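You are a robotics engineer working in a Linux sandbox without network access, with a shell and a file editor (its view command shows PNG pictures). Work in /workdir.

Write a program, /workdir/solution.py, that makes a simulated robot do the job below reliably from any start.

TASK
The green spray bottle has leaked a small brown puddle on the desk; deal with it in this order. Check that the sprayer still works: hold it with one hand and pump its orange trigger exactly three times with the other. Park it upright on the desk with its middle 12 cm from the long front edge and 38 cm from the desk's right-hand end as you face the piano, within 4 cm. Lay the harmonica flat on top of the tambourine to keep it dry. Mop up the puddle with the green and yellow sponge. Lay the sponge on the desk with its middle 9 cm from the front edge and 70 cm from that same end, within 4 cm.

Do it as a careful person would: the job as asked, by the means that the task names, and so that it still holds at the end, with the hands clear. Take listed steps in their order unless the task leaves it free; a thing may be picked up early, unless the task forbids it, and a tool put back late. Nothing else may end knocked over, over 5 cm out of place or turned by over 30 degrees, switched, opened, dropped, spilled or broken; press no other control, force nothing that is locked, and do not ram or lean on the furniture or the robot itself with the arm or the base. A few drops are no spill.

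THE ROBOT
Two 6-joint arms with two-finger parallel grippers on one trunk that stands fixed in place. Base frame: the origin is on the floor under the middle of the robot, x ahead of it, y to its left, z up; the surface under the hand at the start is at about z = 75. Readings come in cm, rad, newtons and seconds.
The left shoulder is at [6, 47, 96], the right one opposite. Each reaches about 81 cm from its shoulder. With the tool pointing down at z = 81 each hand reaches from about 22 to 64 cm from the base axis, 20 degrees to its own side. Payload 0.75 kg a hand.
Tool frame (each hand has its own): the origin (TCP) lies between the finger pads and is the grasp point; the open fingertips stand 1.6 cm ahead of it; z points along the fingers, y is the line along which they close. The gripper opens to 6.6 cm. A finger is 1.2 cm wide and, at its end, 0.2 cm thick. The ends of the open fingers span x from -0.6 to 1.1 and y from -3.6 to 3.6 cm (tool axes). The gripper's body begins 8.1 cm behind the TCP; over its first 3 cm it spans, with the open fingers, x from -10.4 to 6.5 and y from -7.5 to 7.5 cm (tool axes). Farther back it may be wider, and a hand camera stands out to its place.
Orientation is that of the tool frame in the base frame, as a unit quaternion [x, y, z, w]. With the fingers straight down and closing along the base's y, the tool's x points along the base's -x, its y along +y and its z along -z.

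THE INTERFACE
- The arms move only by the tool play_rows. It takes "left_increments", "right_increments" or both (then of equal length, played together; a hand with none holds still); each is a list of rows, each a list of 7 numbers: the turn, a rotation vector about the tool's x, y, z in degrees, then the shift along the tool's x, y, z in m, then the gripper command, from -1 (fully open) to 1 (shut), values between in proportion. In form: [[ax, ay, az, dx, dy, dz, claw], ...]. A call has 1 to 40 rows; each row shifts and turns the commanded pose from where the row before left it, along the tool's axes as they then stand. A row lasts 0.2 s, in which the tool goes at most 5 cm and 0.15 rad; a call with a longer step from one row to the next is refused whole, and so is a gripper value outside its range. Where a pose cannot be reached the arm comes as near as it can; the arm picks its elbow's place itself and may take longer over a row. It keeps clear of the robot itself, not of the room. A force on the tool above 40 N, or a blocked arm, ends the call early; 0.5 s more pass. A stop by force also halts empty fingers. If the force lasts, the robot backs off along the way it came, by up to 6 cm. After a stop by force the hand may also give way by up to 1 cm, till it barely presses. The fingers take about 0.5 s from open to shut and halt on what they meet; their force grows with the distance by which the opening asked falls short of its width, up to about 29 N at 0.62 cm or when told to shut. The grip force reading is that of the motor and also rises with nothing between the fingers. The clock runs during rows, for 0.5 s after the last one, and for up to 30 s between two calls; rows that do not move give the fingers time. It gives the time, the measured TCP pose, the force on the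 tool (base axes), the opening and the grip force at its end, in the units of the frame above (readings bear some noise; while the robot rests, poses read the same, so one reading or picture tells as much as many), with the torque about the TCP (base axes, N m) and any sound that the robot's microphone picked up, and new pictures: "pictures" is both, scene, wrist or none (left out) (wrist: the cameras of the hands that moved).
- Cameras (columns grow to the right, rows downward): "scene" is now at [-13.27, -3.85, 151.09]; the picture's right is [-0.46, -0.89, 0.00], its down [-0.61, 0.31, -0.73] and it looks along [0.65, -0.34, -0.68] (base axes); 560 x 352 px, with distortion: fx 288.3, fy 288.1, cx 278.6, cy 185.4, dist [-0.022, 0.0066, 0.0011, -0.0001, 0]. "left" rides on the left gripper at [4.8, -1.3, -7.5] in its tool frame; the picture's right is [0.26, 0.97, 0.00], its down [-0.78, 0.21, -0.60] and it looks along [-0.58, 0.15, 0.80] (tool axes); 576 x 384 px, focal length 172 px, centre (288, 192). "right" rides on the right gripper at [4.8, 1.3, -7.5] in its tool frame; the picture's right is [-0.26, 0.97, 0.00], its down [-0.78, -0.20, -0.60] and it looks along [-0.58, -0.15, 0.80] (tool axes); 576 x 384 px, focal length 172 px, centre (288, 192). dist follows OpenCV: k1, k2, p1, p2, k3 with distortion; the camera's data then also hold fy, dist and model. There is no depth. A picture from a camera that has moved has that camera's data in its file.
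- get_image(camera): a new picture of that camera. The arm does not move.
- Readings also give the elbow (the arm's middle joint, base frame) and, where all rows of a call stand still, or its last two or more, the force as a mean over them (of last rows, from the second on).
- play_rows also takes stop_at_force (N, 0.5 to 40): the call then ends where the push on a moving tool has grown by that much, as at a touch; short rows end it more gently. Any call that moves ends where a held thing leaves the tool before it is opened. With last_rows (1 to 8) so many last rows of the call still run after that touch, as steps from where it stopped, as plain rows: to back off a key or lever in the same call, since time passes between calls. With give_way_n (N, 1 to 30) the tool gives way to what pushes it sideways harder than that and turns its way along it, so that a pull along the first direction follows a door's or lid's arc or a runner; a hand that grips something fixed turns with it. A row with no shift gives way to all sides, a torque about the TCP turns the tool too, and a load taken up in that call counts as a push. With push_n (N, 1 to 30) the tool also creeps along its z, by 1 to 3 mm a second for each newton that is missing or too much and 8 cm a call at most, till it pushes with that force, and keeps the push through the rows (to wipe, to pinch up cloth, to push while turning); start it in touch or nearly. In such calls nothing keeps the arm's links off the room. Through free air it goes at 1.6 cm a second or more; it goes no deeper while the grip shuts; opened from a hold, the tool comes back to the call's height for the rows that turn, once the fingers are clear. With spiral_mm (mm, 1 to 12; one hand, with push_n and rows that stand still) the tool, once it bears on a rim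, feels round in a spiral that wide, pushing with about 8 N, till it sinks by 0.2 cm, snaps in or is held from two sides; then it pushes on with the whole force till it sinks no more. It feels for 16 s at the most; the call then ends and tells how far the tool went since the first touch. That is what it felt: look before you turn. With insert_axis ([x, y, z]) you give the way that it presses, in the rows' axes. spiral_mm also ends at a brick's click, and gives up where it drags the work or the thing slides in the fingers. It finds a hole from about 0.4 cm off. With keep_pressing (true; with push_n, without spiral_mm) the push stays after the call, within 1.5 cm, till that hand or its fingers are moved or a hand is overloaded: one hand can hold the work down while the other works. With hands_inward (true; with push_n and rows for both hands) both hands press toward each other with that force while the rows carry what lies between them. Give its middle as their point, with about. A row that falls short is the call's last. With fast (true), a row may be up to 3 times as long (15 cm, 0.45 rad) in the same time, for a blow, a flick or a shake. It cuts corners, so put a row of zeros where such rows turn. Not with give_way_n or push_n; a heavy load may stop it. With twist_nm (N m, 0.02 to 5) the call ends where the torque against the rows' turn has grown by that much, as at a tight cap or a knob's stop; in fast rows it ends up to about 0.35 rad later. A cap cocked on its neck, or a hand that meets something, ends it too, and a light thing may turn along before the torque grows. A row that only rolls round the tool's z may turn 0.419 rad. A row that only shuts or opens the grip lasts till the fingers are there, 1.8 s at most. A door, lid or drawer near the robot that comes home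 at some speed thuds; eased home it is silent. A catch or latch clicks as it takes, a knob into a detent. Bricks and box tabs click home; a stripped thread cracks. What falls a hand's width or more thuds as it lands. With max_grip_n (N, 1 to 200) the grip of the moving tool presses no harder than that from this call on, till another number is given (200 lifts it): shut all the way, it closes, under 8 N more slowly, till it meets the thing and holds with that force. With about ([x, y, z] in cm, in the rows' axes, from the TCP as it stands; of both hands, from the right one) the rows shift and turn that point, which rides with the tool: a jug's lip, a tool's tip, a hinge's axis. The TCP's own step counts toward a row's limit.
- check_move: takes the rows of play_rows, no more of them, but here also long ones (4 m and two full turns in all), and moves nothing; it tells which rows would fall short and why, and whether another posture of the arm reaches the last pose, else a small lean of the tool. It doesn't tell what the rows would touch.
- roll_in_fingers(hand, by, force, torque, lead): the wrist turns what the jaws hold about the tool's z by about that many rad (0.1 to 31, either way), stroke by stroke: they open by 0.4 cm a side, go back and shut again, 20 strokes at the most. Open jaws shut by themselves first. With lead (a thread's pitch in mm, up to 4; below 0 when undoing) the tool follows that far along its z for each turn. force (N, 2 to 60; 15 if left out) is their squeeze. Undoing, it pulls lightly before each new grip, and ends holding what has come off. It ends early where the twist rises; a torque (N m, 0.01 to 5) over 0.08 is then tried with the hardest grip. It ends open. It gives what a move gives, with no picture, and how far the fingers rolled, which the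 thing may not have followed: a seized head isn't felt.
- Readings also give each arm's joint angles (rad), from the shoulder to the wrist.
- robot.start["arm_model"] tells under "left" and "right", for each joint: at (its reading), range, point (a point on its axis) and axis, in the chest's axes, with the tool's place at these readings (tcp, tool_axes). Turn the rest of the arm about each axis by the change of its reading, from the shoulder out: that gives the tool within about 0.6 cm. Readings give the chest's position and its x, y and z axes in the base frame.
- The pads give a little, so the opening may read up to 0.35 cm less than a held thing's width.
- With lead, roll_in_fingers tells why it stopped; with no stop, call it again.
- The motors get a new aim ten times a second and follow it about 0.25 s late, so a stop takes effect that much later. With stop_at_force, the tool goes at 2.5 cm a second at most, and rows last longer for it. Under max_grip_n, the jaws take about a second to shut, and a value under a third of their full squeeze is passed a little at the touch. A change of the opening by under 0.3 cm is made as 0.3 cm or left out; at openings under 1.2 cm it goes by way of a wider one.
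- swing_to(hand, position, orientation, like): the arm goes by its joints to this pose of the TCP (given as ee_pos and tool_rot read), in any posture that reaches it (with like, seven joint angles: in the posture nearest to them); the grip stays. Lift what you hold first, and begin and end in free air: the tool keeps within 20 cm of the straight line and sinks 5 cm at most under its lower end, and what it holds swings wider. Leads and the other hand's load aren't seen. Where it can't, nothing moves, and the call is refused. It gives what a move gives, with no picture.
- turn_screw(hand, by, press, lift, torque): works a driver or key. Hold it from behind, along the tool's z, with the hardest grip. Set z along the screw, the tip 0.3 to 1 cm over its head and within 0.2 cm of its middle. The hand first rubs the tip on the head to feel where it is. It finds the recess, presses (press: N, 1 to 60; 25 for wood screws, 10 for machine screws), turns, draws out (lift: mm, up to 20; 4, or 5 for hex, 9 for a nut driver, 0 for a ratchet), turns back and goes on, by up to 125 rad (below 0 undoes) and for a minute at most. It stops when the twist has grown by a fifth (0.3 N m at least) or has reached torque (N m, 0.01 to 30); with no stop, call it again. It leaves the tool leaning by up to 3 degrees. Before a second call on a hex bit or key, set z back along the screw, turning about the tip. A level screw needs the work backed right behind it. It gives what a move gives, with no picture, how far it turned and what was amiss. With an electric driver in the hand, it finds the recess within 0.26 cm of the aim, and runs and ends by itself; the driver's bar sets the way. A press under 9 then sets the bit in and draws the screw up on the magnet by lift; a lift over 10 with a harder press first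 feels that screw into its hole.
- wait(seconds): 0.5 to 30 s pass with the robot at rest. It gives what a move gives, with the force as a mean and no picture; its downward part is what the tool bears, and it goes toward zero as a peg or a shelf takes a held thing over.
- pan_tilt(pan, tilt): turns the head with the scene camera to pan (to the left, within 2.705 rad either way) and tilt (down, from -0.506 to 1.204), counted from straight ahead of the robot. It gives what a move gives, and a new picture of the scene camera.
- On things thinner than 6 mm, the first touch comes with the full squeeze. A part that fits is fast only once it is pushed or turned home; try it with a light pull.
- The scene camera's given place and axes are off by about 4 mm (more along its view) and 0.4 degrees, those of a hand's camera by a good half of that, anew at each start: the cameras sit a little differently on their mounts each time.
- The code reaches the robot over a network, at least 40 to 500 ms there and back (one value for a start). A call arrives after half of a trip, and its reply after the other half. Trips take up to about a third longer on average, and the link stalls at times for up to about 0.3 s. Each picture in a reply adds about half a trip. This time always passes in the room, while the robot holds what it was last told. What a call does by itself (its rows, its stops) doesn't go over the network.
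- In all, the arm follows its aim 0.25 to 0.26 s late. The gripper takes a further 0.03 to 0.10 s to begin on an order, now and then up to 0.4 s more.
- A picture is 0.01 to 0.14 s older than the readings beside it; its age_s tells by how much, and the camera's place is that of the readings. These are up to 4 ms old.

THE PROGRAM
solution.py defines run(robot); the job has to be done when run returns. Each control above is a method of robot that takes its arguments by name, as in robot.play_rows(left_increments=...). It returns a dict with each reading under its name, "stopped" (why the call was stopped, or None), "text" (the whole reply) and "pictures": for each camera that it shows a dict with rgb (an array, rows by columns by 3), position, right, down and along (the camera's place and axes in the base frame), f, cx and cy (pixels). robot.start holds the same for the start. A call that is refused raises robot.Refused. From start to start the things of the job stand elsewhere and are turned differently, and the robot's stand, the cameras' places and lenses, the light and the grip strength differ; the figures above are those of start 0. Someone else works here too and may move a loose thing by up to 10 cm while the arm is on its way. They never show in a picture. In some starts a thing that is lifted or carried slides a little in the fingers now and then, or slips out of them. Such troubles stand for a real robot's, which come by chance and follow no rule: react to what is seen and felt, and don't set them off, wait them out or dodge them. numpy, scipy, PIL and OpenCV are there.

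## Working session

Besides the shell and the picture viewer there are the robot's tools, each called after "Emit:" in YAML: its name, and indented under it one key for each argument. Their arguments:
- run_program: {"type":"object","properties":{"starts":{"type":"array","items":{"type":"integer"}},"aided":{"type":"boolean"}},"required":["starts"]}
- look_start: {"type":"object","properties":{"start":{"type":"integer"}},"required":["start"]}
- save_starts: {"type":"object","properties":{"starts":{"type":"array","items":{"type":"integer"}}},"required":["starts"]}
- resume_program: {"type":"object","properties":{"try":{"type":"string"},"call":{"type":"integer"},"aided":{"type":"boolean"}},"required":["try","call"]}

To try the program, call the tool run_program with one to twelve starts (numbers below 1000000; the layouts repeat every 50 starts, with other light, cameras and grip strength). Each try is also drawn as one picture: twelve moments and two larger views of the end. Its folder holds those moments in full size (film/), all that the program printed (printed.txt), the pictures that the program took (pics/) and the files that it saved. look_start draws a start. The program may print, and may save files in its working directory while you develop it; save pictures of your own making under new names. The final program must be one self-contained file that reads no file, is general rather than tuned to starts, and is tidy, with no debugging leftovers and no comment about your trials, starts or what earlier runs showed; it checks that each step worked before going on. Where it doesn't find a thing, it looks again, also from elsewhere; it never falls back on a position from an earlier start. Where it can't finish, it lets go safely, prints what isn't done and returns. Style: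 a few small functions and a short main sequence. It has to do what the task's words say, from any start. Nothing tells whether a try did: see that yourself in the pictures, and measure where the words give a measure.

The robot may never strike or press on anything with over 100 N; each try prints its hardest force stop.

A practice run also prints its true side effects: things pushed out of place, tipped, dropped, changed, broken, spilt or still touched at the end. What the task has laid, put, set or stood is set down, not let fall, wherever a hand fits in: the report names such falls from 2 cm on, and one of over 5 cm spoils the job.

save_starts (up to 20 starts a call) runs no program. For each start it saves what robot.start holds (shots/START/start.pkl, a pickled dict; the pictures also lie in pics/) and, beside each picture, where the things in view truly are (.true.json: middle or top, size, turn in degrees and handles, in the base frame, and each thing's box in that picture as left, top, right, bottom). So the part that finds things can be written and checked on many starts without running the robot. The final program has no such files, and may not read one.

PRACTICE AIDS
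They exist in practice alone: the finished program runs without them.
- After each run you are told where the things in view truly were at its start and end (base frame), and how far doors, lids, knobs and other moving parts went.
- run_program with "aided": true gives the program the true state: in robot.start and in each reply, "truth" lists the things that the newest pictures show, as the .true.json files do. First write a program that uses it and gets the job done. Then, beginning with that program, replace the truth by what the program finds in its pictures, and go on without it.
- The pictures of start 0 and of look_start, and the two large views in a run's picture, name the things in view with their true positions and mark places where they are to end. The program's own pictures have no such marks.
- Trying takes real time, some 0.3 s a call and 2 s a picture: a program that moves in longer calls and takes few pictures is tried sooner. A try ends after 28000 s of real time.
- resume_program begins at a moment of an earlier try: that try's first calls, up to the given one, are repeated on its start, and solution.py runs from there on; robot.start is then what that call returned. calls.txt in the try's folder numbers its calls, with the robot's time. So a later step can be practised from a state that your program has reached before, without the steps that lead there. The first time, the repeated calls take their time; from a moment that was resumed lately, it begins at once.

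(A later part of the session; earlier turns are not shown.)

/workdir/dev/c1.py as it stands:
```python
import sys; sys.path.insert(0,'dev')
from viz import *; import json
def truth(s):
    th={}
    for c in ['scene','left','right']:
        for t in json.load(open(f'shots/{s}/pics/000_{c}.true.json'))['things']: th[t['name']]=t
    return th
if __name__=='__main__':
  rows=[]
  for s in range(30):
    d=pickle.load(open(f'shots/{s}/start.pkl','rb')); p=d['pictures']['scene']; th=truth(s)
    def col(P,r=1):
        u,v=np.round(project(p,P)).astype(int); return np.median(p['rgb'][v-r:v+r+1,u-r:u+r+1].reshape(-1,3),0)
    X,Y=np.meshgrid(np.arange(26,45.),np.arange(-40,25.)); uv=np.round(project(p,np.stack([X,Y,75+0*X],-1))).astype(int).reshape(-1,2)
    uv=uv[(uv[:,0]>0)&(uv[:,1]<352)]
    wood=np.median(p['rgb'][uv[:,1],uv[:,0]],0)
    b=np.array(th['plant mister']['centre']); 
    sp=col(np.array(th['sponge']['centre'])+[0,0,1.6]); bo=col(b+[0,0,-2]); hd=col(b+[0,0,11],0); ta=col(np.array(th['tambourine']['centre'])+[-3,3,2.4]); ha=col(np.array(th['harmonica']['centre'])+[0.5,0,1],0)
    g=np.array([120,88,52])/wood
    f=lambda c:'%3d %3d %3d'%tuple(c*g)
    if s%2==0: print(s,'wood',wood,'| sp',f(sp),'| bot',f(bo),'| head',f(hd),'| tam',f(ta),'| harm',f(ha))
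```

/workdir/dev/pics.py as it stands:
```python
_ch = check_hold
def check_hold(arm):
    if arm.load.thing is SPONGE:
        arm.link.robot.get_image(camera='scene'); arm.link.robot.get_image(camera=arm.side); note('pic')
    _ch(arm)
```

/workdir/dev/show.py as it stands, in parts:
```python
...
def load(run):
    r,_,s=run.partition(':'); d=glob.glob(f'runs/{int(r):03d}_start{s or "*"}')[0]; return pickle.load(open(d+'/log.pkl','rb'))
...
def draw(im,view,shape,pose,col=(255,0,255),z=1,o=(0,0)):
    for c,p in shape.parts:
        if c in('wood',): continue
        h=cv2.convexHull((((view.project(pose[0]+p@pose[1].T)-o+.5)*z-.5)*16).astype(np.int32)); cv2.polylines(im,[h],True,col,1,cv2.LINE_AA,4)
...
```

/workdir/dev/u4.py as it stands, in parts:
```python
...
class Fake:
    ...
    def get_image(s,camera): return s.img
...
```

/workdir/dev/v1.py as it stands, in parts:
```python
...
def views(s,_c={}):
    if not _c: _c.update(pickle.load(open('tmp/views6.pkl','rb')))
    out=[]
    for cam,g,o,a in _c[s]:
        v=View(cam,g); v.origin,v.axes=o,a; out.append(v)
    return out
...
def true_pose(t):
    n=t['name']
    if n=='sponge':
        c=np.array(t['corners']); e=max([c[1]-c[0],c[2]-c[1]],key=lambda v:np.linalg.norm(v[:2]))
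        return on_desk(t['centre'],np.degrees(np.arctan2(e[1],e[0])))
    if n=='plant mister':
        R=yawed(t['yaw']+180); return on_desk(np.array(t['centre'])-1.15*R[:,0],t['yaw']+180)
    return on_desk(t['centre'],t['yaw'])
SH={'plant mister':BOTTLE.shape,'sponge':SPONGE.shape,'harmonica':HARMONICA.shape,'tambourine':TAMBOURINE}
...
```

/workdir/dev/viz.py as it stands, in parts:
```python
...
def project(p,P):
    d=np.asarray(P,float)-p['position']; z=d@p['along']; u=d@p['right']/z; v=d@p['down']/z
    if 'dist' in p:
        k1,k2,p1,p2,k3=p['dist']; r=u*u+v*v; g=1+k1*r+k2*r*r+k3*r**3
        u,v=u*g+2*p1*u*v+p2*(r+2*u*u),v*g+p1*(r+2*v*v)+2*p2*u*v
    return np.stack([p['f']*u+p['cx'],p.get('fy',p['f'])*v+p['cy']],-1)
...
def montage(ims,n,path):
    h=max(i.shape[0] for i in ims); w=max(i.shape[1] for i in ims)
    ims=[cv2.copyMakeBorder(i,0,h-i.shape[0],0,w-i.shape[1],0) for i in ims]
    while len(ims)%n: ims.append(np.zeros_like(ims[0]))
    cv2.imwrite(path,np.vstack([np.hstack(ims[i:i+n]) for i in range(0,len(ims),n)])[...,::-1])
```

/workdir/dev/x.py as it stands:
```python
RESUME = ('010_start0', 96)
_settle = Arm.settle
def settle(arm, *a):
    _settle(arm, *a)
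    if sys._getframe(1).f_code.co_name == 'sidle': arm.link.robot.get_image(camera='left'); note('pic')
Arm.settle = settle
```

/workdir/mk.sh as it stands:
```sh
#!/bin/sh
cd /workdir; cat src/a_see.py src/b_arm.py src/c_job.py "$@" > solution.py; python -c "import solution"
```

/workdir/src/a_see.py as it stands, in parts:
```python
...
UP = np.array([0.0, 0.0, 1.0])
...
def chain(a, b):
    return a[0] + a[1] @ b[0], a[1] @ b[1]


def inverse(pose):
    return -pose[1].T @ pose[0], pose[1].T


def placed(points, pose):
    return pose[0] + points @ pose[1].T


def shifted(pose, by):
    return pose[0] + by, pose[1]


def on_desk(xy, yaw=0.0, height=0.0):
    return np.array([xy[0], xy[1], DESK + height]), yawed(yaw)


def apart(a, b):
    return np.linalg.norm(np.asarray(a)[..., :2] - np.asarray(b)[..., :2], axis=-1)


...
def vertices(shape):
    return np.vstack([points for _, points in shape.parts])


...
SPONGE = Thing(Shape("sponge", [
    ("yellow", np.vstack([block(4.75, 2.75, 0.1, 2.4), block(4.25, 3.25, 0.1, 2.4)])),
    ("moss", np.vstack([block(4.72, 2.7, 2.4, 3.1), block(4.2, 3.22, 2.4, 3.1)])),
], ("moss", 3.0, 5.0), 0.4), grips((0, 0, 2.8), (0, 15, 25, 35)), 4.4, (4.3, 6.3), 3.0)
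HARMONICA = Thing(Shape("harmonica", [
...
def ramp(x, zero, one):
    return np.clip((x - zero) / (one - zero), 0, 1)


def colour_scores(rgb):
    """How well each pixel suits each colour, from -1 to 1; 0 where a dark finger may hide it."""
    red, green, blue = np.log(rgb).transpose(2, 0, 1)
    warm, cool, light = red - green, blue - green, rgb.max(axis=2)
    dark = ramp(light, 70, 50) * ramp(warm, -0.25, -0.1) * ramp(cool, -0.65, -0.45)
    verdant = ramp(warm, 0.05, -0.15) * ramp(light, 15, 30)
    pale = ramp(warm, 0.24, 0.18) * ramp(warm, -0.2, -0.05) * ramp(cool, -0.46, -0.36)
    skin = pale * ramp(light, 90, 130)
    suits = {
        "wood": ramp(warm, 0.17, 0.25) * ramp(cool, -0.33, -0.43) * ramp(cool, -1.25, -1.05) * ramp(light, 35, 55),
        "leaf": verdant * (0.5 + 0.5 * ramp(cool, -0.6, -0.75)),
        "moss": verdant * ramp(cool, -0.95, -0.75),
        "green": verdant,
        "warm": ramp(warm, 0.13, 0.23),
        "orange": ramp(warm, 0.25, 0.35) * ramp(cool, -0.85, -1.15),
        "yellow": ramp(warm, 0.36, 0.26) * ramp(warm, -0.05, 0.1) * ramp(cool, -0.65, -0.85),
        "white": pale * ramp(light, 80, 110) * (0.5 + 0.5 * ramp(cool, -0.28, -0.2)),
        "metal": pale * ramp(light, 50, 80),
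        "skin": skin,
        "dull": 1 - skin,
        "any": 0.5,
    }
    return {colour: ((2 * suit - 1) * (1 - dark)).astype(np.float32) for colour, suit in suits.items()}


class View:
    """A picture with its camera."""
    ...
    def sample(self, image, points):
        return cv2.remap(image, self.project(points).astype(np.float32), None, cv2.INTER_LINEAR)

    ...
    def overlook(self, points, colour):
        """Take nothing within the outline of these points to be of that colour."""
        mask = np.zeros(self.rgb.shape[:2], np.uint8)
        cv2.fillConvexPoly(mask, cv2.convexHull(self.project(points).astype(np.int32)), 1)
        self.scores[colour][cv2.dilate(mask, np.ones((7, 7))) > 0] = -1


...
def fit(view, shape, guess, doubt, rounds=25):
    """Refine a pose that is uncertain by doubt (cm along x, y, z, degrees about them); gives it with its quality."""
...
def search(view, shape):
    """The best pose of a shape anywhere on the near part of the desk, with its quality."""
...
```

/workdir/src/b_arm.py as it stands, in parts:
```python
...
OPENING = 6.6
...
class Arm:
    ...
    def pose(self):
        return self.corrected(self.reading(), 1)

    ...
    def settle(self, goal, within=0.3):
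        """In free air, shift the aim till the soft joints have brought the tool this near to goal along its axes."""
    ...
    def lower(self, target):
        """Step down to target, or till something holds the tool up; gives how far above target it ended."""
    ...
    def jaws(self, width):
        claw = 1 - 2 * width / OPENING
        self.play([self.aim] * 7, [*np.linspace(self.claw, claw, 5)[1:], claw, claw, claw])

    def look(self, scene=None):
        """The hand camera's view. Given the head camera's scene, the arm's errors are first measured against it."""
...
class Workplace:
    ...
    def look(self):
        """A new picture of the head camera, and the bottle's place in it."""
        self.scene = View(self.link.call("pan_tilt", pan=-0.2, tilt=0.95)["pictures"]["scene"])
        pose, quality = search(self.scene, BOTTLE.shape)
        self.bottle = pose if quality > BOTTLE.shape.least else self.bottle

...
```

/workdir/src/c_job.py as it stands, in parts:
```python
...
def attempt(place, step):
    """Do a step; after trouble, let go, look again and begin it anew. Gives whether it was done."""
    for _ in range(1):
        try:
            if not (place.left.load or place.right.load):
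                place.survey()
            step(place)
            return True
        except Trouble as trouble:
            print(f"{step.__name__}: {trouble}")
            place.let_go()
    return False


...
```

```bash
cd /workdir && tail -n 12 runs/012_start0/notes.txt | cut -c1-200; python - <<'E'
import pickle,numpy as np
a=pickle.load(open('runs/010_start0/log.pkl','rb'))[1]; b=pickle.load(open('runs/012_start0/log.pkl','rb'))[1]
for k,(x,y) in enumerate(zip(a,b)):
    if x[0]!=y[0] or str(x[1])!=str(y[1]): print('differs',k+1,x[0],y[0],str(x[1])[:60],str(y[1])[:60])
E
```

```text
[93 200s]   nudge r [ 58.34 -18.92  92.33] -> True lag [-0.2 -0.  -2.4] F [ -2.  -2. -10.] w 6.59 0.00
[96 212s] fit 96 spray bottle [ 33.74 -30.57  75.  ] [-102.    0.    0.] q 0.54
[96 212s] fit 96 tambourine [ 59.47 -17.69  75.  ] [53.  0.  0.] q 0.89
[97 243s] fit 97 spray bottle [ 33.75 -30.56  75.  ] [-103.    0.    0.] q 0.54
[97 243s] fit 97 sponge [59.57 44.87 75.  ] [-146.    0.    0.] q 0.61
[97 243s] plan left sponge slack 2.02 grip [0.  0.  2.8] z [-0.42  0.   -0.91] camhigh 0.42 goal [38.66 -3.76 75.  ] [150.   0.   0.]
[99 255s] lens [0.33 0.15 0.02] 0.92
[99 255s] reg [-0.17 -0.59  0.08] [-0.19 -0.42 -0.19] 0.91
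[99 255s] fit 99 sponge [58.58 43.39 75.  ] [-140.    0.    0.] q -0.84
[99 255s] TROUBLE the sponge has moved
[100 258s]   jaws l [59.27 44.26 86.22] -> None lag [-0.1 -0.   0.3] F [-6.  1.  7.] w 6.59 0.00
[101 260s]   jaws r [ 33.08 -40.15 107.9 ] -> None lag [ 0.1 -0.2 -0.1] F [ 4. -0. -1.] w 6.59 0.00
differs 11 play_rows play_rows {'right_increments': [[-0.2742095042387654, -0.6011820215475 {'right_increments': [[-0.2742095042387654, -0.6011820215475
differs 13 play_rows play_rows {'right_increments': [[-0.0988811026750837, -0.1344254107289 {'right_increments': [[-0.09888567283358976, -0.134409171266
differs 15 play_rows play_rows {'right_increments': [[0.0, 0.0, 0.0, -0.0025913910363743755 {'right_increments': [[0.0, 0.0, 0.0, -0.0025913910363743755
differs 16 play_rows play_rows {'right_increments': [[0.0, 0.0, 0.0, -0.0022744050148671134 {'right_increments': [[0.0, 0.0, 0.0, -0.0022744050148670427
differs 17 play_rows play_rows {'right_increments': [[0.0, 0.0, 0.0, -0.00245044137419832,  {'right_increments': [[0.0, 0.0, 0.0, -0.00245044137419832, 
differs 18 play_rows play_rows {'right_increments': [[0.0, 0.0, 0.0, -0.00165328396187725,  {'right_increments': [[0.0, 0.0, 0.0, -0.00165328396187725, 
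differs 20 play_rows play_rows {'right_increments': [[-0.007009041811029855, 0.006229417115 {'right_increments': [[-0.007127548838679368, 0.006385957981
differs 21 play_rows play_rows {'right_increments': [[0.889181806616247, 1.3730607267215453 {'right_increments': [[0.8891811326462529, 1.373084044366177
differs 22 play_rows play_rows {'right_increments': [[-1.5387584746054572, -1.8313367213631 {'right_increments': [[-1.5387584746054572, -1.8313367213631
differs 74 play_rows play_rows {'right_increments': [[0.5115167373517079, -0.19723576163271 {'right_increments': [[0.5115167373517079, -0.19723576163271
differs 76 play_rows play_rows {'right_increments': [[0.0, 0.0, 0.0, -0.0034016366779449927 {'right_increments': [[0.0, 0.0, 0.0, -0.0034016366779449927
differs 79 play_rows play_rows {'right_increments': [[0.0, 0.0, 0.0, -0.0016441577086395043 {'right_increments': [[0.0, 0.0, 0.0, -0.0016441577086394865
differs 81 play_rows play_rows {'right_increments': [[-0.020232309919315676, 0.045230710341 {'right_increments': [[-0.0201557087946924, 0.04545100331052
differs 82 play_rows play_rows {'right_increments': [[-0.6035304084926135, 0.49221387361360 {'right_increments': [[-0.6035482828301681, 0.49221840509908
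differs 83 play_rows play_rows {'right_increments': [[1.8683600538755871, -1.83507317867089 {'right_increments': [[1.8683600538755871, -1.83507317867089
differs 98 play_rows play_rows {'left_increments': [[-1.4985667983026758, 0.827783762233962 {'left_increments': [[-1.715301673676691, 0.1794616064031872
differs 100 play_rows play_rows {'left_increments': [[0.2526883320333936, 0.1858088124446965 {'left_increments': [[0.0, 0.0, 0.0, 0.0, 0.0, 0.0, -1.0], [
differs 101 get_image play_rows {'camera': 'left'} {'right_increments': [[0.0, 0.0, 0.0, 0.0, 0.0, 0.0, -1.0], 
```

```bash
cd /workdir && cat > dev/s2.py <<'E'
import sys; sys.path[:0]=['dev','src']
import numpy as np, cv2, a_see as S
from show import load, draw
from viz import montage
st,log,fits=load('12')
p=log[96][2]['pictures']['scene']; v=S.View(p)
z=4; o=np.array([60,70.])
def up(im): return cv2.warpAffine(im,np.column_stack([np.eye(2)*z,(-o+.5)*z-.5]),(700,560),flags=cv2.INTER_NEAREST)
a=up(p['rgb']); 
f=[f for f in fits if f[1]=='sponge' and f[0]==96][0]; draw(a,v,S.SPONGE.shape,f[5][0],z=z,o=o)
t=S.fit(v,S.SPONGE.shape,S.on_desk((42.8,17.7),-132),(1,1,0,0,0,8)); print(t[0][0],t[1]); draw(a,v,S.SPONGE.shape,t[0],z=z,o=o)
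b=up((np.dstack([v.scores['yellow'],v.scores['moss'],v.scores['metal']])*127+127).astype(np.uint8))
montage([a,b],2,'tmp/a.png')
c=v.project(S.on_desk((42.8,17.7),0,3.2)[0]).astype(int); print(v.rgb[c[1]-8:c[1]+20:3,c[0]].round())
E
python dev/s2.py; cat dev/v1.py
```

```text
[42.74 17.72 75.  ] 0.5618260980897278
[[ 69.  94.  55.]
 [ 66.  96.  56.]
 [ 63.  94.  53.]
 [ 61.  92.  52.]
 [ 63.  94.  52.]
 [ 65.  94.  54.]
 [ 69.  94.  53.]
 [150. 139.  74.]
 [114.  90.  40.]
 [ 99.  74.  46.]]
import sys,pickle,time; sys.path[:0]=['src','dev']
from a_see import *
from viz import montage
from c1 import truth
def views(s,_c={}):
    if not _c: _c.update(pickle.load(open('tmp/views6.pkl','rb')))
    out=[]
    for cam,g,o,a in _c[s]:
        v=View(cam,g); v.origin,v.axes=o,a; out.append(v)
    return out
def corner(s):
    t=truth(s)['desk front strip']['top']; return np.array([t[0]-13.5,t[1]-115])
def true_pose(t):
    n=t['name']
    if n=='sponge':
        c=np.array(t['corners']); e=max([c[1]-c[0],c[2]-c[1]],key=lambda v:np.linalg.norm(v[:2]))
        return on_desk(t['centre'],np.degrees(np.arctan2(e[1],e[0])))
    if n=='plant mister':
        R=yawed(t['yaw']+180); return on_desk(np.array(t['centre'])-1.15*R[:,0],t['yaw']+180)
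    return on_desk(t['centre'],t['yaw'])
SH={'plant mister':BOTTLE.shape,'sponge':SPONGE.shape,'harmonica':HARMONICA.shape,'tambourine':TAMBOURINE}
if __name__=='__main__':
  for s in range(1,13):
    v,l,r,_=views(s); th=truth(s); out=f'{s:2d}'; t0=time.time()
    for n,sh in SH.items():
        p,q=search(v,sh); tp=true_pose(th[n]); m=360 if n[0]=='p' else 180
        if n[0]=='h': out+=' jug %.2f'%best_fit(v,sh,[corner(s)+[34,27.5]])[1]
        if n[0]=='p': v.overlook(placed(vertices(sh),p),'metal')
        out+=' | %s %4.1f %4.1f %3.0f q%.2f'%(n[:2],*(p[0]-tp[0])[:2],0 if sh is TAMBOURINE else (heading(p)-heading(tp)+m/2)%m-m/2,q)
    c=corner(s)
    e=[border(w,grid((8,32),ys,0.25)[::-1],0.2,2)[0]-c[0] for w,ys in ((l,(22,52)),(r,(-50,-28)))]
    n=border(v,grid((25,42),(-90,-40),0.25).transpose(1,0,2)[::-1],0.3,8)[1]-c[1]
    g=grid((c[0]+2,c[0]+32),(c[1]+30,c[1]+100),.25); m=stains(v,g)&(apart(g,p[0])>14); lab,k=ndimage.label(m); sz=np.bincount(lab.ravel())[1:]/16
    print(out,'| e %.1f %.1f n %.1f'%(*e,n),'pud',np.round(g[lab==1+sz.argmax()].mean(0)[:2]-c,1),np.sort(sz)[::-1][:3].round(),'%.0fs'%(time.time()-t0))
```

View /workdir/tmp/a.png

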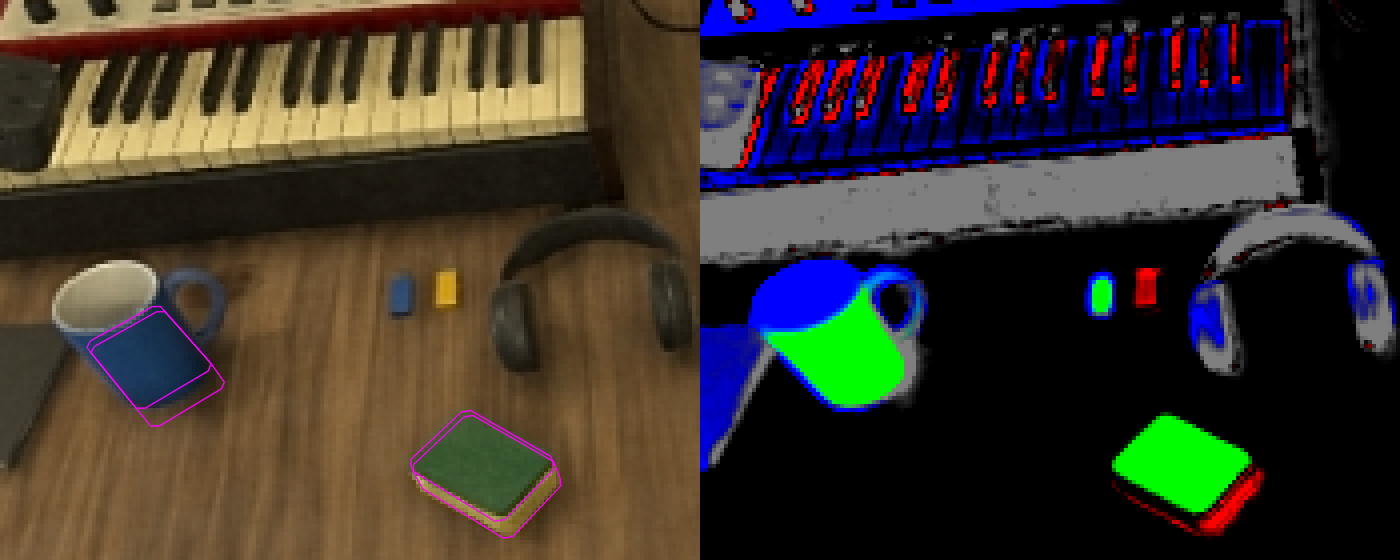

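```bash
cd /workdir && cat > dev/s3.py <<'E'
import sys; sys.path[:0]=['dev','src']
from v1 import *
for s in range(1,13):
    vs=views(s); th=truth(s)
    for v in vs[:2]:
        p,q=fit(v,SPONGE.shape,true_pose(th['sponge']),(1,1,0,0,0,5))
        out='%2d q%.2f'%(s,q)
        c=placed(v.origin,inverse(p))
        for nm,pts in (('top',[(x,y,3.1) for x in (-3,0,3) for y in (-2,0,2)]),('end',[(4.75*np.sign(c[0]),y,z) for y in (-2,0,2) for z in (0.8,1.3,1.7)]),('side',[(x,3.25*np.sign(c[1]),z) for x in (-3,0,3) for z in (0.8,1.3,1.7)])):
            rgb=np.median(v.sample(v.rgb,placed(np.array(pts,float),p)[None])[0],0); l=np.log(rgb+1e-3)
            out+=' %s %.2f %.2f %3.0f'%(nm[0],l[0]-l[1],l[2]-l[1],rgb.max())
        print(out,end=' || ')
    print()
E
python dev/s3.py
```

```text
 1 q0.78 t -0.47 -0.59  93 e -0.03 -0.55  70 s 0.20 -0.92  97 ||  1 q0.60 t -0.44 -0.60  97 e 0.12 -0.63 182 s 0.13 -0.62 156 || 
 2 q0.73 t -0.42 -0.57  97 e 0.23 -0.85 124 s -0.03 -0.45 104 ||  2 q0.66 t -0.45 -0.61 110 e 0.09 -0.51 138 s 0.12 -0.61 190 || 
 3 q0.62 t -0.44 -0.57  92 e 0.21 -0.80  99 s 0.13 -0.70 102 ||  3 q0.57 t -0.42 -0.59  89 e 0.15 -0.68 139 s 0.10 -0.51 116 || 
 4 q0.75 t -0.41 -0.56  99 e 0.21 -0.84 130 s -0.03 -0.44  92 ||  4 q0.81 t -0.46 -0.63  92 e 0.06 -0.51 108 s 0.06 -0.51 138 || 
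 5 q0.67 t -0.41 -0.57 102 e 0.23 -0.89 123 s 0.08 -0.52 146 ||  5 q0.69 t -0.47 -0.61 102 e 0.13 -0.60 181 s 0.09 -0.54 149 || 
 6 q0.70 t -0.37 -0.55  95 e 0.21 -0.86 145 s 0.05 -0.49 132 ||  6 q0.64 t -0.46 -0.63  95 e -0.19 -0.51  95 s 0.15 -0.74 182 || 
 7 q0.57 t -0.42 -0.56 100 e 0.20 -0.80 143 s 0.13 -0.62 171 ||  7 q0.53 t -0.40 -0.61 103 e 0.17 -0.62 133 s 0.16 -0.75 183 || 
 8 q0.67 t -0.45 -0.58  92 e 0.08 -0.46  65 s 0.00 -0.59  67 ||  8 q0.50 t -0.47 -0.59 101 e 0.11 -0.60 161 s 0.13 -0.63 169 || 
 9 q0.63 t -0.38 -0.55  99 e 0.16 -0.77 169 s 0.23 -0.74 111 ||  9 q0.61 t -0.44 -0.61 104 e 0.11 -0.55 176 s 0.14 -0.65 187 || 
10 q0.55 t -0.39 -0.55 101 e 0.21 -0.68  94 s 0.18 -0.81 173 || 10 q0.72 t -0.43 -0.64 102 e 0.18 -0.65 151 s -0.05 -0.54  99 || 
11 q0.68 t -0.46 -0.61  87 e -0.04 -0.61  73 s 0.22 -0.83  84 || 11 q0.54 t -0.40 -0.58  91 e 0.13 -0.57 142 s 0.20 -0.70 149 || 
12 q0.64 t -0.40 -0.56  97 e 0.19 -0.79 172 s 0.23 -0.76  97 || 12 q0.55 t -0.41 -0.62  81 e 0.19 -0.72 126 s 0.17 -0.76 152 || 
```

```bash
cd /workdir && python - <<'E'
s=open('src/a_see.py').read()
s=s.replace('verdant = ramp(warm, 0.05, -0.15) * ramp(light, 15, 30)','verdant = ramp(warm, 0.05, -0.15) * ramp(cool, 0.0, -0.2) * ramp(light, 15, 30)')
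s=s.replace('"yellow": ramp(warm, 0.36, 0.26) * ramp(warm, -0.05, 0.1) * ramp(cool, -0.65, -0.85),','"yellow": ramp(warm, 0.3, 0.24) * ramp(warm, -0.2, -0.05) * ramp(cool, -0.35, -0.48),')
open('src/a_see.py','w').write(s)
E
cat > dev/s4.py <<'E'
import sys; sys.path[:0]=['dev','src']
from v1 import *
from multiprocessing import Pool
def job(s):
    th=truth(s); out='%2d'%s
    for k in range(3):
      for n,cols in (('sponge',['moss','yellow']),('plant mister',['leaf','orange','white'])):
        v=views(s)[k]; sh=SH[n]; p,q=search(v,sh); tp=true_pose(th[n])
        for c in cols: v.overlook(placed(vertices(sh)*[1.3,1.3,1.05],tp),c)
        out+=' | %s %4.1f q%5.2f f%5.2f'%(n[0],min(apart(p[0],tp[0]),99),q,search(v,sh)[1])
    return out
with Pool(6) as P: print('\n'.join(P.map(job,range(1,13))))
E
OMP_NUM_THREADS=1 python dev/s4.py; nproc
```

```text
 1 | s  0.4 q 0.83 f-0.01 | p  0.2 q 0.54 f-0.03 | s  0.1 q 0.89 f 0.13 | p  0.8 q 0.44 f-0.00 | s 23.2 q-0.01 f-0.01 | p  0.5 q 0.36 f 0.00
 2 | s  0.6 q 0.81 f-0.02 | p  0.9 q 0.49 f-0.03 | s  0.9 q 0.85 f 0.40 | p  1.2 q 0.40 f-0.00 | s  1.4 q 0.40 f-0.03 | p  1.0 q 0.32 f-0.01
 3 | s  0.7 q 0.82 f-0.01 | p  0.3 q 0.38 f-0.03 | s  0.4 q 0.82 f 0.20 | p  1.0 q 0.46 f-0.00 | s  1.1 q 0.55 f-0.04 | p  1.0 q 0.44 f 0.00
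 4 | s  0.3 q 0.84 f-0.03 | p  0.9 q 0.60 f-0.06 | s  0.5 q 0.91 f 0.03 | p  0.8 q 0.50 f-0.00 | s 55.1 q-0.00 f-0.00 | p  1.1 q 0.29 f-0.04
 5 | s  0.5 q 0.83 f-0.02 | p  0.1 q 0.59 f-0.03 | s  0.1 q 0.88 f 0.07 | p  0.6 q 0.49 f-0.01 | s  2.3 q 0.02 f 0.07 | p  0.5 q 0.35 f 0.00
 6 | s  1.3 q 0.81 f-0.01 | p  0.4 q 0.57 f-0.01 | s  0.9 q 0.86 f 0.07 | p  1.1 q 0.49 f-0.00 | s  1.2 q 0.46 f-0.01 | p  0.6 q 0.41 f 0.00
 7 | s  0.9 q 0.82 f-0.01 | p  0.9 q 0.55 f-0.02 | s  1.0 q 0.80 f 0.12 | p  1.1 q 0.52 f-0.00 | s  1.8 q 0.32 f 0.14 | p  0.8 q 0.60 f-0.02
 8 | s  0.4 q 0.72 f-0.01 | p  0.6 q 0.55 f-0.04 | s  0.1 q 0.76 f 0.22 | p  1.3 q 0.45 f-0.00 | s 24.0 q-0.00 f-0.00 | p  0.1 q 0.43 f 0.00
 9 | s  0.6 q 0.82 f-0.01 | p  0.3 q 0.59 f-0.02 | s  0.2 q 0.86 f 0.13 | p  0.6 q 0.29 f 0.19 | s  5.2 q 0.53 f 0.02 | p  0.6 q 0.36 f 0.00
10 | s  1.1 q 0.74 f-0.01 | p  1.4 q 0.62 f-0.03 | s  1.3 q 0.84 f 0.02 | p  2.1 q 0.44 f-0.00 | s  1.4 q 0.36 f 0.08 | p  1.0 q 0.49 f-0.07
11 | s  0.7 q 0.74 f-0.00 | p  0.3 q 0.58 f-0.03 | s  0.7 q 0.81 f 0.36 | p  0.8 q 0.51 f 0.00 | s 21.6 q-0.01 f-0.01 | p  0.9 q 0.30 f 0.00
12 | s  0.6 q 0.80 f-0.02 | p  0.6 q 0.45 f-0.02 | s  0.3 q 0.79 f 0.01 | p  1.2 q 0.47 f-0.00 | s  2.1 q 0.37 f 0.03 | p  0.3 q 0.28 f 0.00
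2
```

```bash
cd /workdir && sed -i 's/\], ("moss", 3.0, 5.0), 0.4)/], ("moss", 3.0, 5.0), 0.6)/' src/a_see.py && sed -i 's/^RESUME.*//' dev/x.py && ./mk.sh dev/debug.py dev/pics.py dev/x.py
```

```text
(no output)
```

Emit:
run_program:
  starts: [0]
  aided: true

```text
start 0: the program ran to its end; ended at 185 s after 87 calls; force stops 0; side effects: none; picture: runs/013_start0/film.png
truly, at the start (base frame, cm): plant mister middle [37.6, -18.0, 86.2], turned -168.0 degrees; desk front strip top [36.5, 45.0, 75.0], turned -90.0 degrees; harmonica middle [47.0, -5.0, 76.0], turned -90.0 degrees; tambourine middle [60.5, -19.1, 77.4], turned -90.0 degrees; sponge middle [43.1, 16.6, 76.6]; water jug middle [58.0, -42.0, 82.2], turned 110.0 degrees; wireless headphones middle [61.0, 7.0, 78.7], turned -90.0 degrees
truly, at the end (base frame, cm): plant mister middle [34.3, -32.6, 86.3], turned 75.0 degrees; plant mister trigger middle [33.5, -35.5, 93.0], turned to -0.0 degrees (shut 0.0, open 20.0); desk front strip top [36.5, 45.0, 75.0], turned -90.0 degrees; harmonica middle [49.0, -0.3, 76.0], turned -91.0 degrees; tambourine middle [60.5, -19.1, 77.4], turned -90.0 degrees; sponge middle [43.1, 16.6, 76.6]; wireless headphones middle [61.0, 7.0, 78.7], turned -90.0 degrees; pencil middle [75.5, -13.5, 75.4], turned -97.0 degrees; yellow memory stick middle [65.5, 20.0, 75.4], turned -90.0 degrees; blue memory stick middle [65.5, 24.0, 75.4], turned -90.0 degrees; marker pen middle [82.5, -15.0, 75.9], turned -74.0 degrees; water jug middle [58.0, -42.0, 82.2], turned 110.0 degrees; c seven piano key middle [82.6, 6.4, 83.8], turned to -0.0 degrees (shut 0.0, open 2.0); b six piano key middle [81.8, 8.6, 83.8], turned to -0.0 degrees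 (shut 0.0, open 2.0); a six piano key middle [81.9, 11.1, 83.7], turned to -0.0 degrees (shut 0.0, open 2.0); mug middle [61.0, 42.0, 79.7], turned -60.0 degrees
truly, parts that move: plant mister trigger turns from 0 (shut) to 20 (open) degrees: -0 at the start, -0 to 20 on the way, -0 at the end; c seven piano key turns from 0 (shut) to 2 (open) degrees: -0 at the start, -0 to -0 on the way, -0 at the end; b six piano key turns from 0 (shut) to 2 (open) degrees: -0 at the start, -0 to -0 on the way, -0 at the end; a six piano key turns from 0 (shut) to 2 (open) degrees: -0 at the start, -0 to -0 on the way, -0 at the end
[85 181s] TROUBLE the harmonica has moved
lay_harmonica: the harmonica has moved
Not done: lay the harmonica on the tambourine; mop up the puddle; lay the sponge down
```

```bash
cd /workdir && sed -i 's/for _ in range(1):/for _ in range(1 if step is mop_puddle else 4):/' src/c_job.py && ./mk.sh dev/debug.py dev/pics.py dev/x.py
```

```text
(no output)
```

Emit:
run_program:
  starts: [0]
  aided: true

```text
start 0: the program ran to its end; ended at 293 s after 179 calls; force stops 0; side effects: none; picture: runs/014_start0/film.png
truly, at the start (base frame, cm): plant mister middle [37.6, -18.0, 86.2], turned -168.0 degrees; desk front strip top [36.5, 45.0, 75.0], turned -90.0 degrees; harmonica middle [47.0, -5.0, 76.0], turned -90.0 degrees; tambourine middle [60.5, -19.1, 77.4], turned -90.0 degrees; sponge middle [43.1, 16.6, 76.6]; water jug middle [58.0, -42.0, 82.2], turned 110.0 degrees; wireless headphones middle [61.0, 7.0, 78.7], turned -90.0 degrees
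truly, at the end (base frame, cm): plant mister middle [33.6, -33.3, 86.2], turned 75.0 degrees; plant mister trigger middle [32.8, -36.2, 93.0], turned to -0.0 degrees (shut 0.0, open 20.0); desk front strip top [36.5, 45.0, 75.0], turned -90.0 degrees; harmonica middle [59.6, -19.0, 80.9], turned -134.0 degrees; tambourine middle [60.5, -19.1, 77.4], turned -90.0 degrees; sponge middle [42.0, 18.5, 78.2]; wireless headphones middle [61.0, 7.0, 78.7], turned -90.0 degrees; yellow memory stick middle [65.5, 20.0, 75.4], turned -90.0 degrees; blue memory stick middle [65.5, 24.0, 75.4], turned -90.0 degrees; mug middle [61.0, 42.0, 79.7], turned -60.0 degrees; water jug middle [58.0, -42.0, 82.2], turned 110.0 degrees; water bottle middle [52.2, -65.8, 85.6], turned -90.0 degrees; f six piano key middle [82.1, 16.1, 83.7], turned to -0.0 degrees (shut 0.0, open 2.0); g six piano key middle [82.0, 13.6, 83.7], turned to -0.0 degrees (shut 0.0, open 2.0); e six piano key middle [82.4, 18.0, 83.7], turned to -0.0 degrees (shut 0.0, open 2.0); a six piano key middle [81.9, 11.1, 83.7], turned to -0.0 degrees (shut 0.0, open 2.0)
truly, parts that move: plant mister trigger turns from 0 (shut) to 20 (open) degrees: -0 at the start, -0 to 20 on the way, -0 at the end; c seven piano key turns from 0 (shut) to 2 (open) degrees: -0 at the start, -0 to -0 on the way, -0 at the end; b six piano key turns from 0 (shut) to 2 (open) degrees: -0 at the start, -0 to -0 on the way, -0 at the end; a six piano key turns from 0 (shut) to 2 (open) degrees: -0 at the start, -0 to -0 on the way, -0 at the end; g six piano key turns from 0 (shut) to 2 (open) degrees: -0 at the start, -0 to -0 on the way, -0 at the end; a sharp six piano key turns from 0 (shut) to 2 (open) degrees: -0 at the start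, -0 to -0 on the way, -0 at the end; f six piano key turns from 0 (shut) to 2 (open) degrees: -0 at the start, -0 to -0 on the way, -0 at the end; e six piano key turns from 0 (shut) to 2 (open) degrees: -0 at the start, -0 to -0 on the way, -0 at the end
[127 249s] STOPPED stopped in row 5 (left hand): the held thing left the tool; the commanded pose is now the measured one
[156 270s] TROUBLE the sponge is not held as it should be
mop_puddle: the sponge is not held as it should be
Not done: mop up the puddle; lay the sponge down
```

```bash
cd /workdir && sed -n '/plan left sponge/,$p' runs/014_start0/notes.txt | cut -c1-150 | head -42; python - <<'E'
import pickle
st,log,fits=pickle.load(open('runs/014_start0/log.pkl','rb'))
for k,l in enumerate(log):
    if 105<k<158 and l[0]=='get_image' and l[1]['camera']=='left': print(k+1,[(x['centre'],x['top_z']) for x in l[2]['truth'] if 'sponge' in str(x)],end=' ')
E
```

```text
[100 217s] plan left sponge slack 4.98 grip [0.  0.  2.8] z [ 0.42  0.   -0.91] camhigh 0.42 goal [38.65 -3.71 75.  ] [-30.   0.   0.]
[102 227s] lens [ 0.36  0.1  -0.04] 0.88
[102 227s] reg [-0.55 -1.09 -0.16] [-0.58  0.33 -0.54] 0.84
[102 227s] fit 102 sponge [42.73 17.77 75.  ] [49.  0.  0.] q 0.94
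[103 229s]   settle l [42.62 17.58 82.53] miss [ 0.11  0.19 -0.23] lag [-0.  -0.4  0.8] F [ 3. -3.  5.] w 6.59 0.10
[104 229s] fit 104 sponge [42.82 17.81 75.  ] [49.  0.  0.] q 0.96
[105 230s]   settle l [42.71 17.85 81.06] miss [ 0.11 -0.05  0.04] lag [-0.1 -0.3  0.8] F [ 1. -3.  5.] w 6.59 0.10
[106 230s] fit 106 sponge [42.82 17.81 75.  ] [49.  0.  0.] q 0.97
[106 230s]   settle l [42.71 17.85 81.06] miss [ 0.11 -0.05  0.04] lag [-0.1 -0.3  0.8] F [ 1. -3.  5.] w 6.59 0.10
[109 235s]   settle l [43.4  17.1  80.87] miss [0.21 0.01 0.23] lag [-0.3  0.  -0.5] F [-9.  9. -2.] w 6.59 0.00
[110 235s] pic
[112 236s]   settle l [43.76 16.9  79.89] miss [-0.15  0.21 -0.14] lag [ 0.  -0.3  0.8] F [-3.  4.  5.] w 6.59 0.00
[113 236s] pic
[116 239s]   settle l [42.45 18.01 79.6 ] miss [ 0.18 -0.04  0.15] lag [-0.7  0.3 -1.4] F [-2.  2. -8.] w 6.59 0.20
[117 239s] pic
[119 243s]   settle l [41.76 18.6  78.84] miss [ 0.04  0.09 -0.14] lag [-0.2  0.2 -0.8] F [ 12. -12.  -6.] w 6.59 0.10
[120 243s] pic
[121 243s] fit 121 sponge [41.75 18.76 75.  ] [49.  0.  0.] q 0.99
[126 247s]   lower l [41.85 18.57 77.79] -> -0.01 lag [ 0.2 -0.5  0.9] F [ 2. -2.  8.] w 6.59 0.20
[127 249s] STOPPED stopped in row 5 (left hand): the held thing left the tool; the commanded pose is now the measured one
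[127 249s]   jaws l [41.69 18.77 77.64] -> None lag [0. 0. 0.] F [-3.  3.  0.] w 4.31 5.30
[129 249s] pic
[131 252s]   settle l [41.68 18.62 80.79] miss [0.07 0.08 0.01] lag [-0.5  0.4 -1.4] F [ 4. -4. -7.] w 4.33 2.10
[133 252s] pic
[136 256s] pic
[137 258s]   settle l [38.79 -3.91 80.87] miss [-0.14  0.2  -0.07] lag [-0.1 -0.1  0.6] F [-6.  9.  4.] w 4.33 1.60
[138 258s]   settle l [38.73 -3.93 79.72] miss [0.07 0.02 0.08] lag [-0.1 -0.1  0.5] F [-11.  19.   3.] w 4.33 1.30
[140 258s] pic
[143 260s] pic
[143 260s]   settle l [37.44 -7.2  80.26] miss [-0.1  -0.04 -0.46] lag [0.1 0.  0.5] F [-11.  24.   3.] w 4.33 1.70
[152 267s]   lower l [37.77 -7.48 77.06] -> 0.3 lag [ 1.1 -1.4  3.8] F [  8. -15.  20.] w 4.37 3.10
[153 268s]   relax l [37.83 -7.98 78.  ] -> None lag [ 0.1 -0.5  1.4] F [-12.  22.   9.] w 4.34 2.50
[154 270s]   nudge l [40.78 -1.75 76.49] -> True lag [-0.8 -0.8 -0.1] F [  7. -21.   0.] w 4.28 0.70
[156 270s] pic
[156 270s] TROUBLE the sponge is not held as it should be
[158 273s]   settle l [41.05 -1.56 80.59] miss [-0.25 -0.21  0.21] lag [-0.3  0.7 -2.4] F [ 2. -3. -8.] w 4.31 2.00
[160 273s] pic
[163 278s] pic
[164 278s]   settle l [41.63 18.8  80.8 ] miss [ 0.12 -0.04  0.  ] lag [-0.2 -0.  -1.1] F [ 11. -13.  -8.] w 4.26 0.00
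[172 285s]   lower l [41.63 18.84 76.85] -> 0.55 lag [0.1 0.  1.1] F [-13.  15.  14.] w 4.35 2.30
[174 285s] pic
[175 286s]   relax l [41.33 19.09 76.87] -> None lag [-0.3  0.2 -0.7] F [-2.  2. -7.] w 4.26 0.10
110 [([43.1, 16.6, 76.6], 78.2)] 113 [([43.1, 16.6, 76.6], 78.2)] 117 [([42.3, 17.2, 76.6], 78.2)] 120 [([41.9, 17.5, 77.2], 79.6)] 121 [([41.9, 17.5, 77.2], 79.6)] 129 [([41.7, 17.7, 77.4], 80.2)] 133 [([41.6, 17.8, 79.1], 82.5)] 136 [([38.8, -4.3, 79.9], 83.4)] 140 [([38.8, -4.6, 78.3], 81.7)] 143 [([37.5, -7.9, 78.8], 82.3)] 156 [([40.4, -3.1, 77.8], 81.6)] 
```

```bash
cd /workdir && python dev/show.py r14 110z 113z 117z 120z 129z 133z
```

```text
(no output)
```

View /workdir/tmp/a.png

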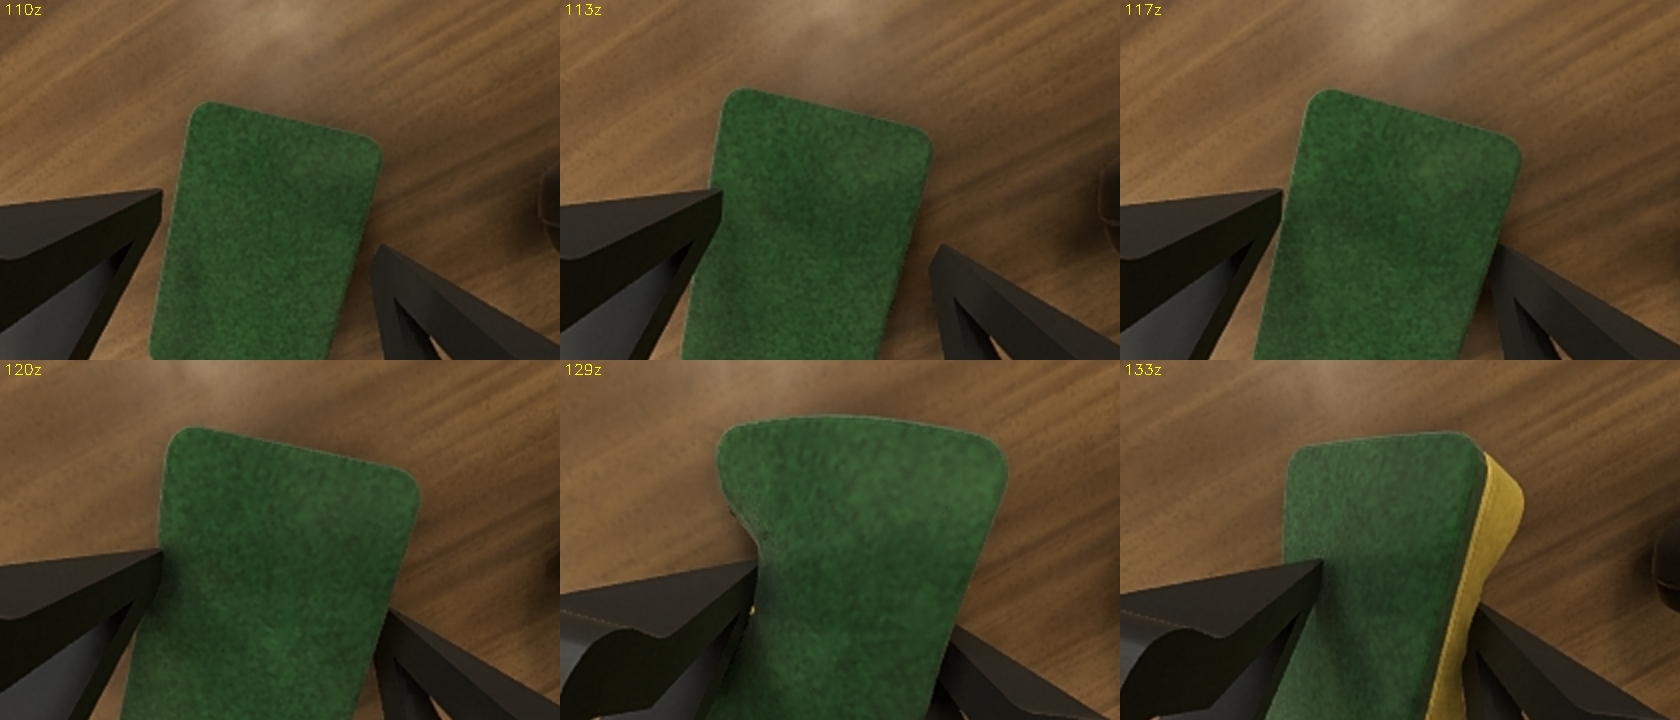

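```bash
cd /workdir && cat > dev/x.py <<'E'
RESUME = ('014_start0', 106)
def _pic(arm):
    r = arm.link.robot.get_image(camera=arm.side)
    t = [x for x in r.get('truth', []) if 'sponge' in str(x)][0]
    return t
def sidle(arm, seen, grip):
    for width, off in ((6.0, 0), (6.0, 0.15), (5.6, 0), (5.6, -0.25), (6.3, 0), (5.2, 0)):
        arm.jaws(OPENING)
        for _ in range(2):
            seen, q = fit(arm.look(), SPONGE.shape, seen, (0.5, 0.5, 0, 0, 0, 4))
            goal = shifted(chain(seen, grip), seen[1][:, 1] * off)
            arm.settle(shifted(goal, UP * 2.8), (0.4, 0.1, 0.4))
        arm.jaws(width); out = ''
        for h in (1.6, 0.8, 0.0):
            arm.lower(goal[0] + UP * h); t = _pic(arm)
            out += ' | %d z%.1f y%.2f c%.1f top%.1f w%.2f g%.1f F%.0f' % (len(_LOG), arm.pose()[0][2] - goal[0][2], placed(arm.pose()[0], inverse(seen))[1], t['centre'][2], t['top_z'], arm.width(), arm.link.readings['left_gripper_force'], arm.link.readings['left_contact_force'][2])
            if t['top_z'] > 79.2: break
        print(width, off, out)
        arm.jaws(OPENING); arm.settle(shifted(goal, UP * 5), 0.5)
    raise SystemExit
E
./mk.sh dev/debug.py dev/x.py
```

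```text
(no output)
```

Emit:
resume_program:
  try: "014_start0"
  call: 106
  aided: true

```text
start 0: the program ran to its end; ended at 347 s after 91 calls; force stops 0; side effects: none; picture: runs/015_start0/film.png
truly, at the start (base frame, cm): plant mister middle [37.6, -18.0, 86.2], turned -168.0 degrees; desk front strip top [36.5, 45.0, 75.0], turned -90.0 degrees; harmonica middle [47.0, -5.0, 76.0], turned -90.0 degrees; tambourine middle [60.5, -19.1, 77.4], turned -90.0 degrees; sponge middle [43.1, 16.6, 76.6]; water jug middle [58.0, -42.0, 82.2], turned 110.0 degrees; wireless headphones middle [61.0, 7.0, 78.7], turned -90.0 degrees
truly, at the end (base frame, cm): plant mister middle [33.6, -33.3, 86.2], turned 75.0 degrees; plant mister trigger middle [32.8, -36.2, 93.0], turned to -0.0 degrees (shut 0.0, open 20.0); desk front strip top [36.5, 45.0, 75.0], turned -90.0 degrees; harmonica middle [59.6, -19.0, 80.9], turned -134.0 degrees; tambourine middle [60.5, -19.1, 77.4], turned -90.0 degrees; sponge middle [42.7, 18.0, 78.3]; wireless headphones middle [61.0, 7.0, 78.7], turned -90.0 degrees; yellow memory stick middle [65.5, 20.0, 75.4], turned -90.0 degrees; blue memory stick middle [65.5, 24.0, 75.4], turned -90.0 degrees; mug middle [61.0, 42.0, 79.7], turned -60.0 degrees; water jug middle [58.0, -42.0, 82.2], turned 110.0 degrees; water bottle middle [52.2, -65.8, 85.6], turned -90.0 degrees; g six piano key middle [82.0, 13.6, 83.7], turned to -0.0 degrees (shut 0.0, open 2.0); a six piano key middle [81.9, 11.1, 83.7], turned to -0.0 degrees (shut 0.0, open 2.0); f six piano key middle [82.1, 16.1, 83.7], turned to -0.0 degrees (shut 0.0, open 2.0); b six piano key middle [81.8, 8.6, 83.8], turned to -0.0 degrees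 (shut 0.0, open 2.0)
truly, parts that move: c seven piano key turns from 0 (shut) to 2 (open) degrees: -0 at the start, -0 to -0 on the way, -0 at the end; b six piano key turns from 0 (shut) to 2 (open) degrees: -0 at the start, -0 to -0 on the way, -0 at the end; a six piano key turns from 0 (shut) to 2 (open) degrees: -0 at the start, -0 to -0 on the way, -0 at the end; g six piano key turns from 0 (shut) to 2 (open) degrees: -0 at the start, -0 to -0 on the way, -0 at the end; top pedestal drawer slides from 0 (shut) to 455 (open) mm: 0 at the start, 0 to 0 on the way, 0 at the end; a sharp six piano key turns from 0 (shut) to 2 (open) degrees: -0 at the start, -0 to -0 on the way, -0 at the end; f six piano key turns from 0 (shut) to 2 (open) degrees: -0 at the start, -0 to -0 on the way, -0 at the end; e six piano key turns from 0 (shut) to 2 (open) degrees: -0 at the start, -0 to -0 on the way, -0 at the end
6.0 0  | 116 z1.6 y-0.21 c76.6 top78.2 w6.01 g0.1 F6 | 119 z0.7 y-0.02 c76.6 top78.5 w6.02 g0.1 F8 | 122 z-0.1 y0.01 c76.6 top78.7 w6.03 g0.8 F11
6.0 0.15  | 137 z1.7 y-0.07 c78.3 top81.5 w6.01 g0.0 F5
5.6 0  | 151 z1.6 y-0.16 c78.3 top81.5 w5.50 g0.2 F6
5.6 -0.25  | 165 z1.5 y0.02 c78.3 top81.5 w5.60 g0.0 F5
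6.3 0  | 181 z1.6 y-0.14 c78.3 top81.5 w6.40 g0.0 F5
5.2 0  | 194 z1.6 y-0.06 c78.3 top81.5 w5.19 g0.1 F5
```

```bash
cd /workdir && sed -n '/^\[107/,/^\[131/p' runs/015_start0/notes.txt | cut -c1-150 | head -22;  python dev/show.py r15 116z 119z 122z $(python - <<'E'
import pickle
st,log,fits=pickle.load(open('runs/015_start0/log.pkl','rb'))
print([str(k+1)+'z' for k,l in enumerate(log) if k>122 and l[0]=='get_image'][0])
E
)
```

```text
[107 262s]   jaws l [42.66 18.1  80.56] -> None lag [-0.2 -0.1  0.3] F [-2.  2.  2.] w 6.59 0.10
[108 262s] fit 108 sponge [42.83 17.79 75.  ] [49.  0.  0.] q 0.97
[110 264s]   settle l [42.89 17.74 80.66] miss [-0.06  0.05 -0.06] lag [-0.4 -0.1  0.4] F [-11.  12.   4.] w 6.59 0.10
[111 264s] fit 111 sponge [42.85 17.8  75.  ] [49.  0.  0.] q 0.96
[111 264s]   settle l [42.89 17.74 80.66] miss [-0.04  0.06 -0.06] lag [-0.4 -0.1  0.4] F [-11.  12.   4.] w 6.59 0.10
[112 266s]   jaws l [42.93 17.68 80.66] -> None lag [-0.3 -0.1  0.4] F [-8.  8.  4.] w 6.01 0.00
[115 269s]   lower l [43.03 17.68 79.43] -> 0.03 lag [ 0.1 -0.4  0.9] F [ 3. -3.  6.] w 6.01 0.10
[118 270s]   lower l [42.93 17.86 78.54] -> -0.06 lag [ 0.2 -0.4  1. ] F [ 4. -5.  8.] w 6.02 0.10
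[121 272s]   lower l [42.9  17.88 77.72] -> -0.08 lag [ 0.3 -0.3  1.2] F [-2.  3. 11.] w 6.03 0.80
[123 274s]   jaws l [42.8  17.87 77.48] -> None lag [ 0.2 -0.3  1. ] F [-1.  2.  7.] w 6.38 1.20
[125 276s]   settle l [42.7  17.75 82.51] miss [0.15 0.05 0.29] lag [-0.7  0.3 -1.6] F [-1.  0. -9.] w 6.59 0.10
[126 278s]   jaws l [42.75 17.71 82.64] -> None lag [-0.6  0.3 -1.5] F [ 0. -0. -8.] w 6.59 0.10
[127 278s] fit 127 sponge [42.12 17.46 75.  ] [52.  0.  0.] q -0.73
[130 282s]   settle l [41.86 17.33 80.47] miss [0.14 0.22 0.13] lag [-0.1 -0.5  0.7] F [-0.  0.  4.] w 6.59 0.10
[131 282s] lens [ 0.32  0.09 -0.14] 0.88
```

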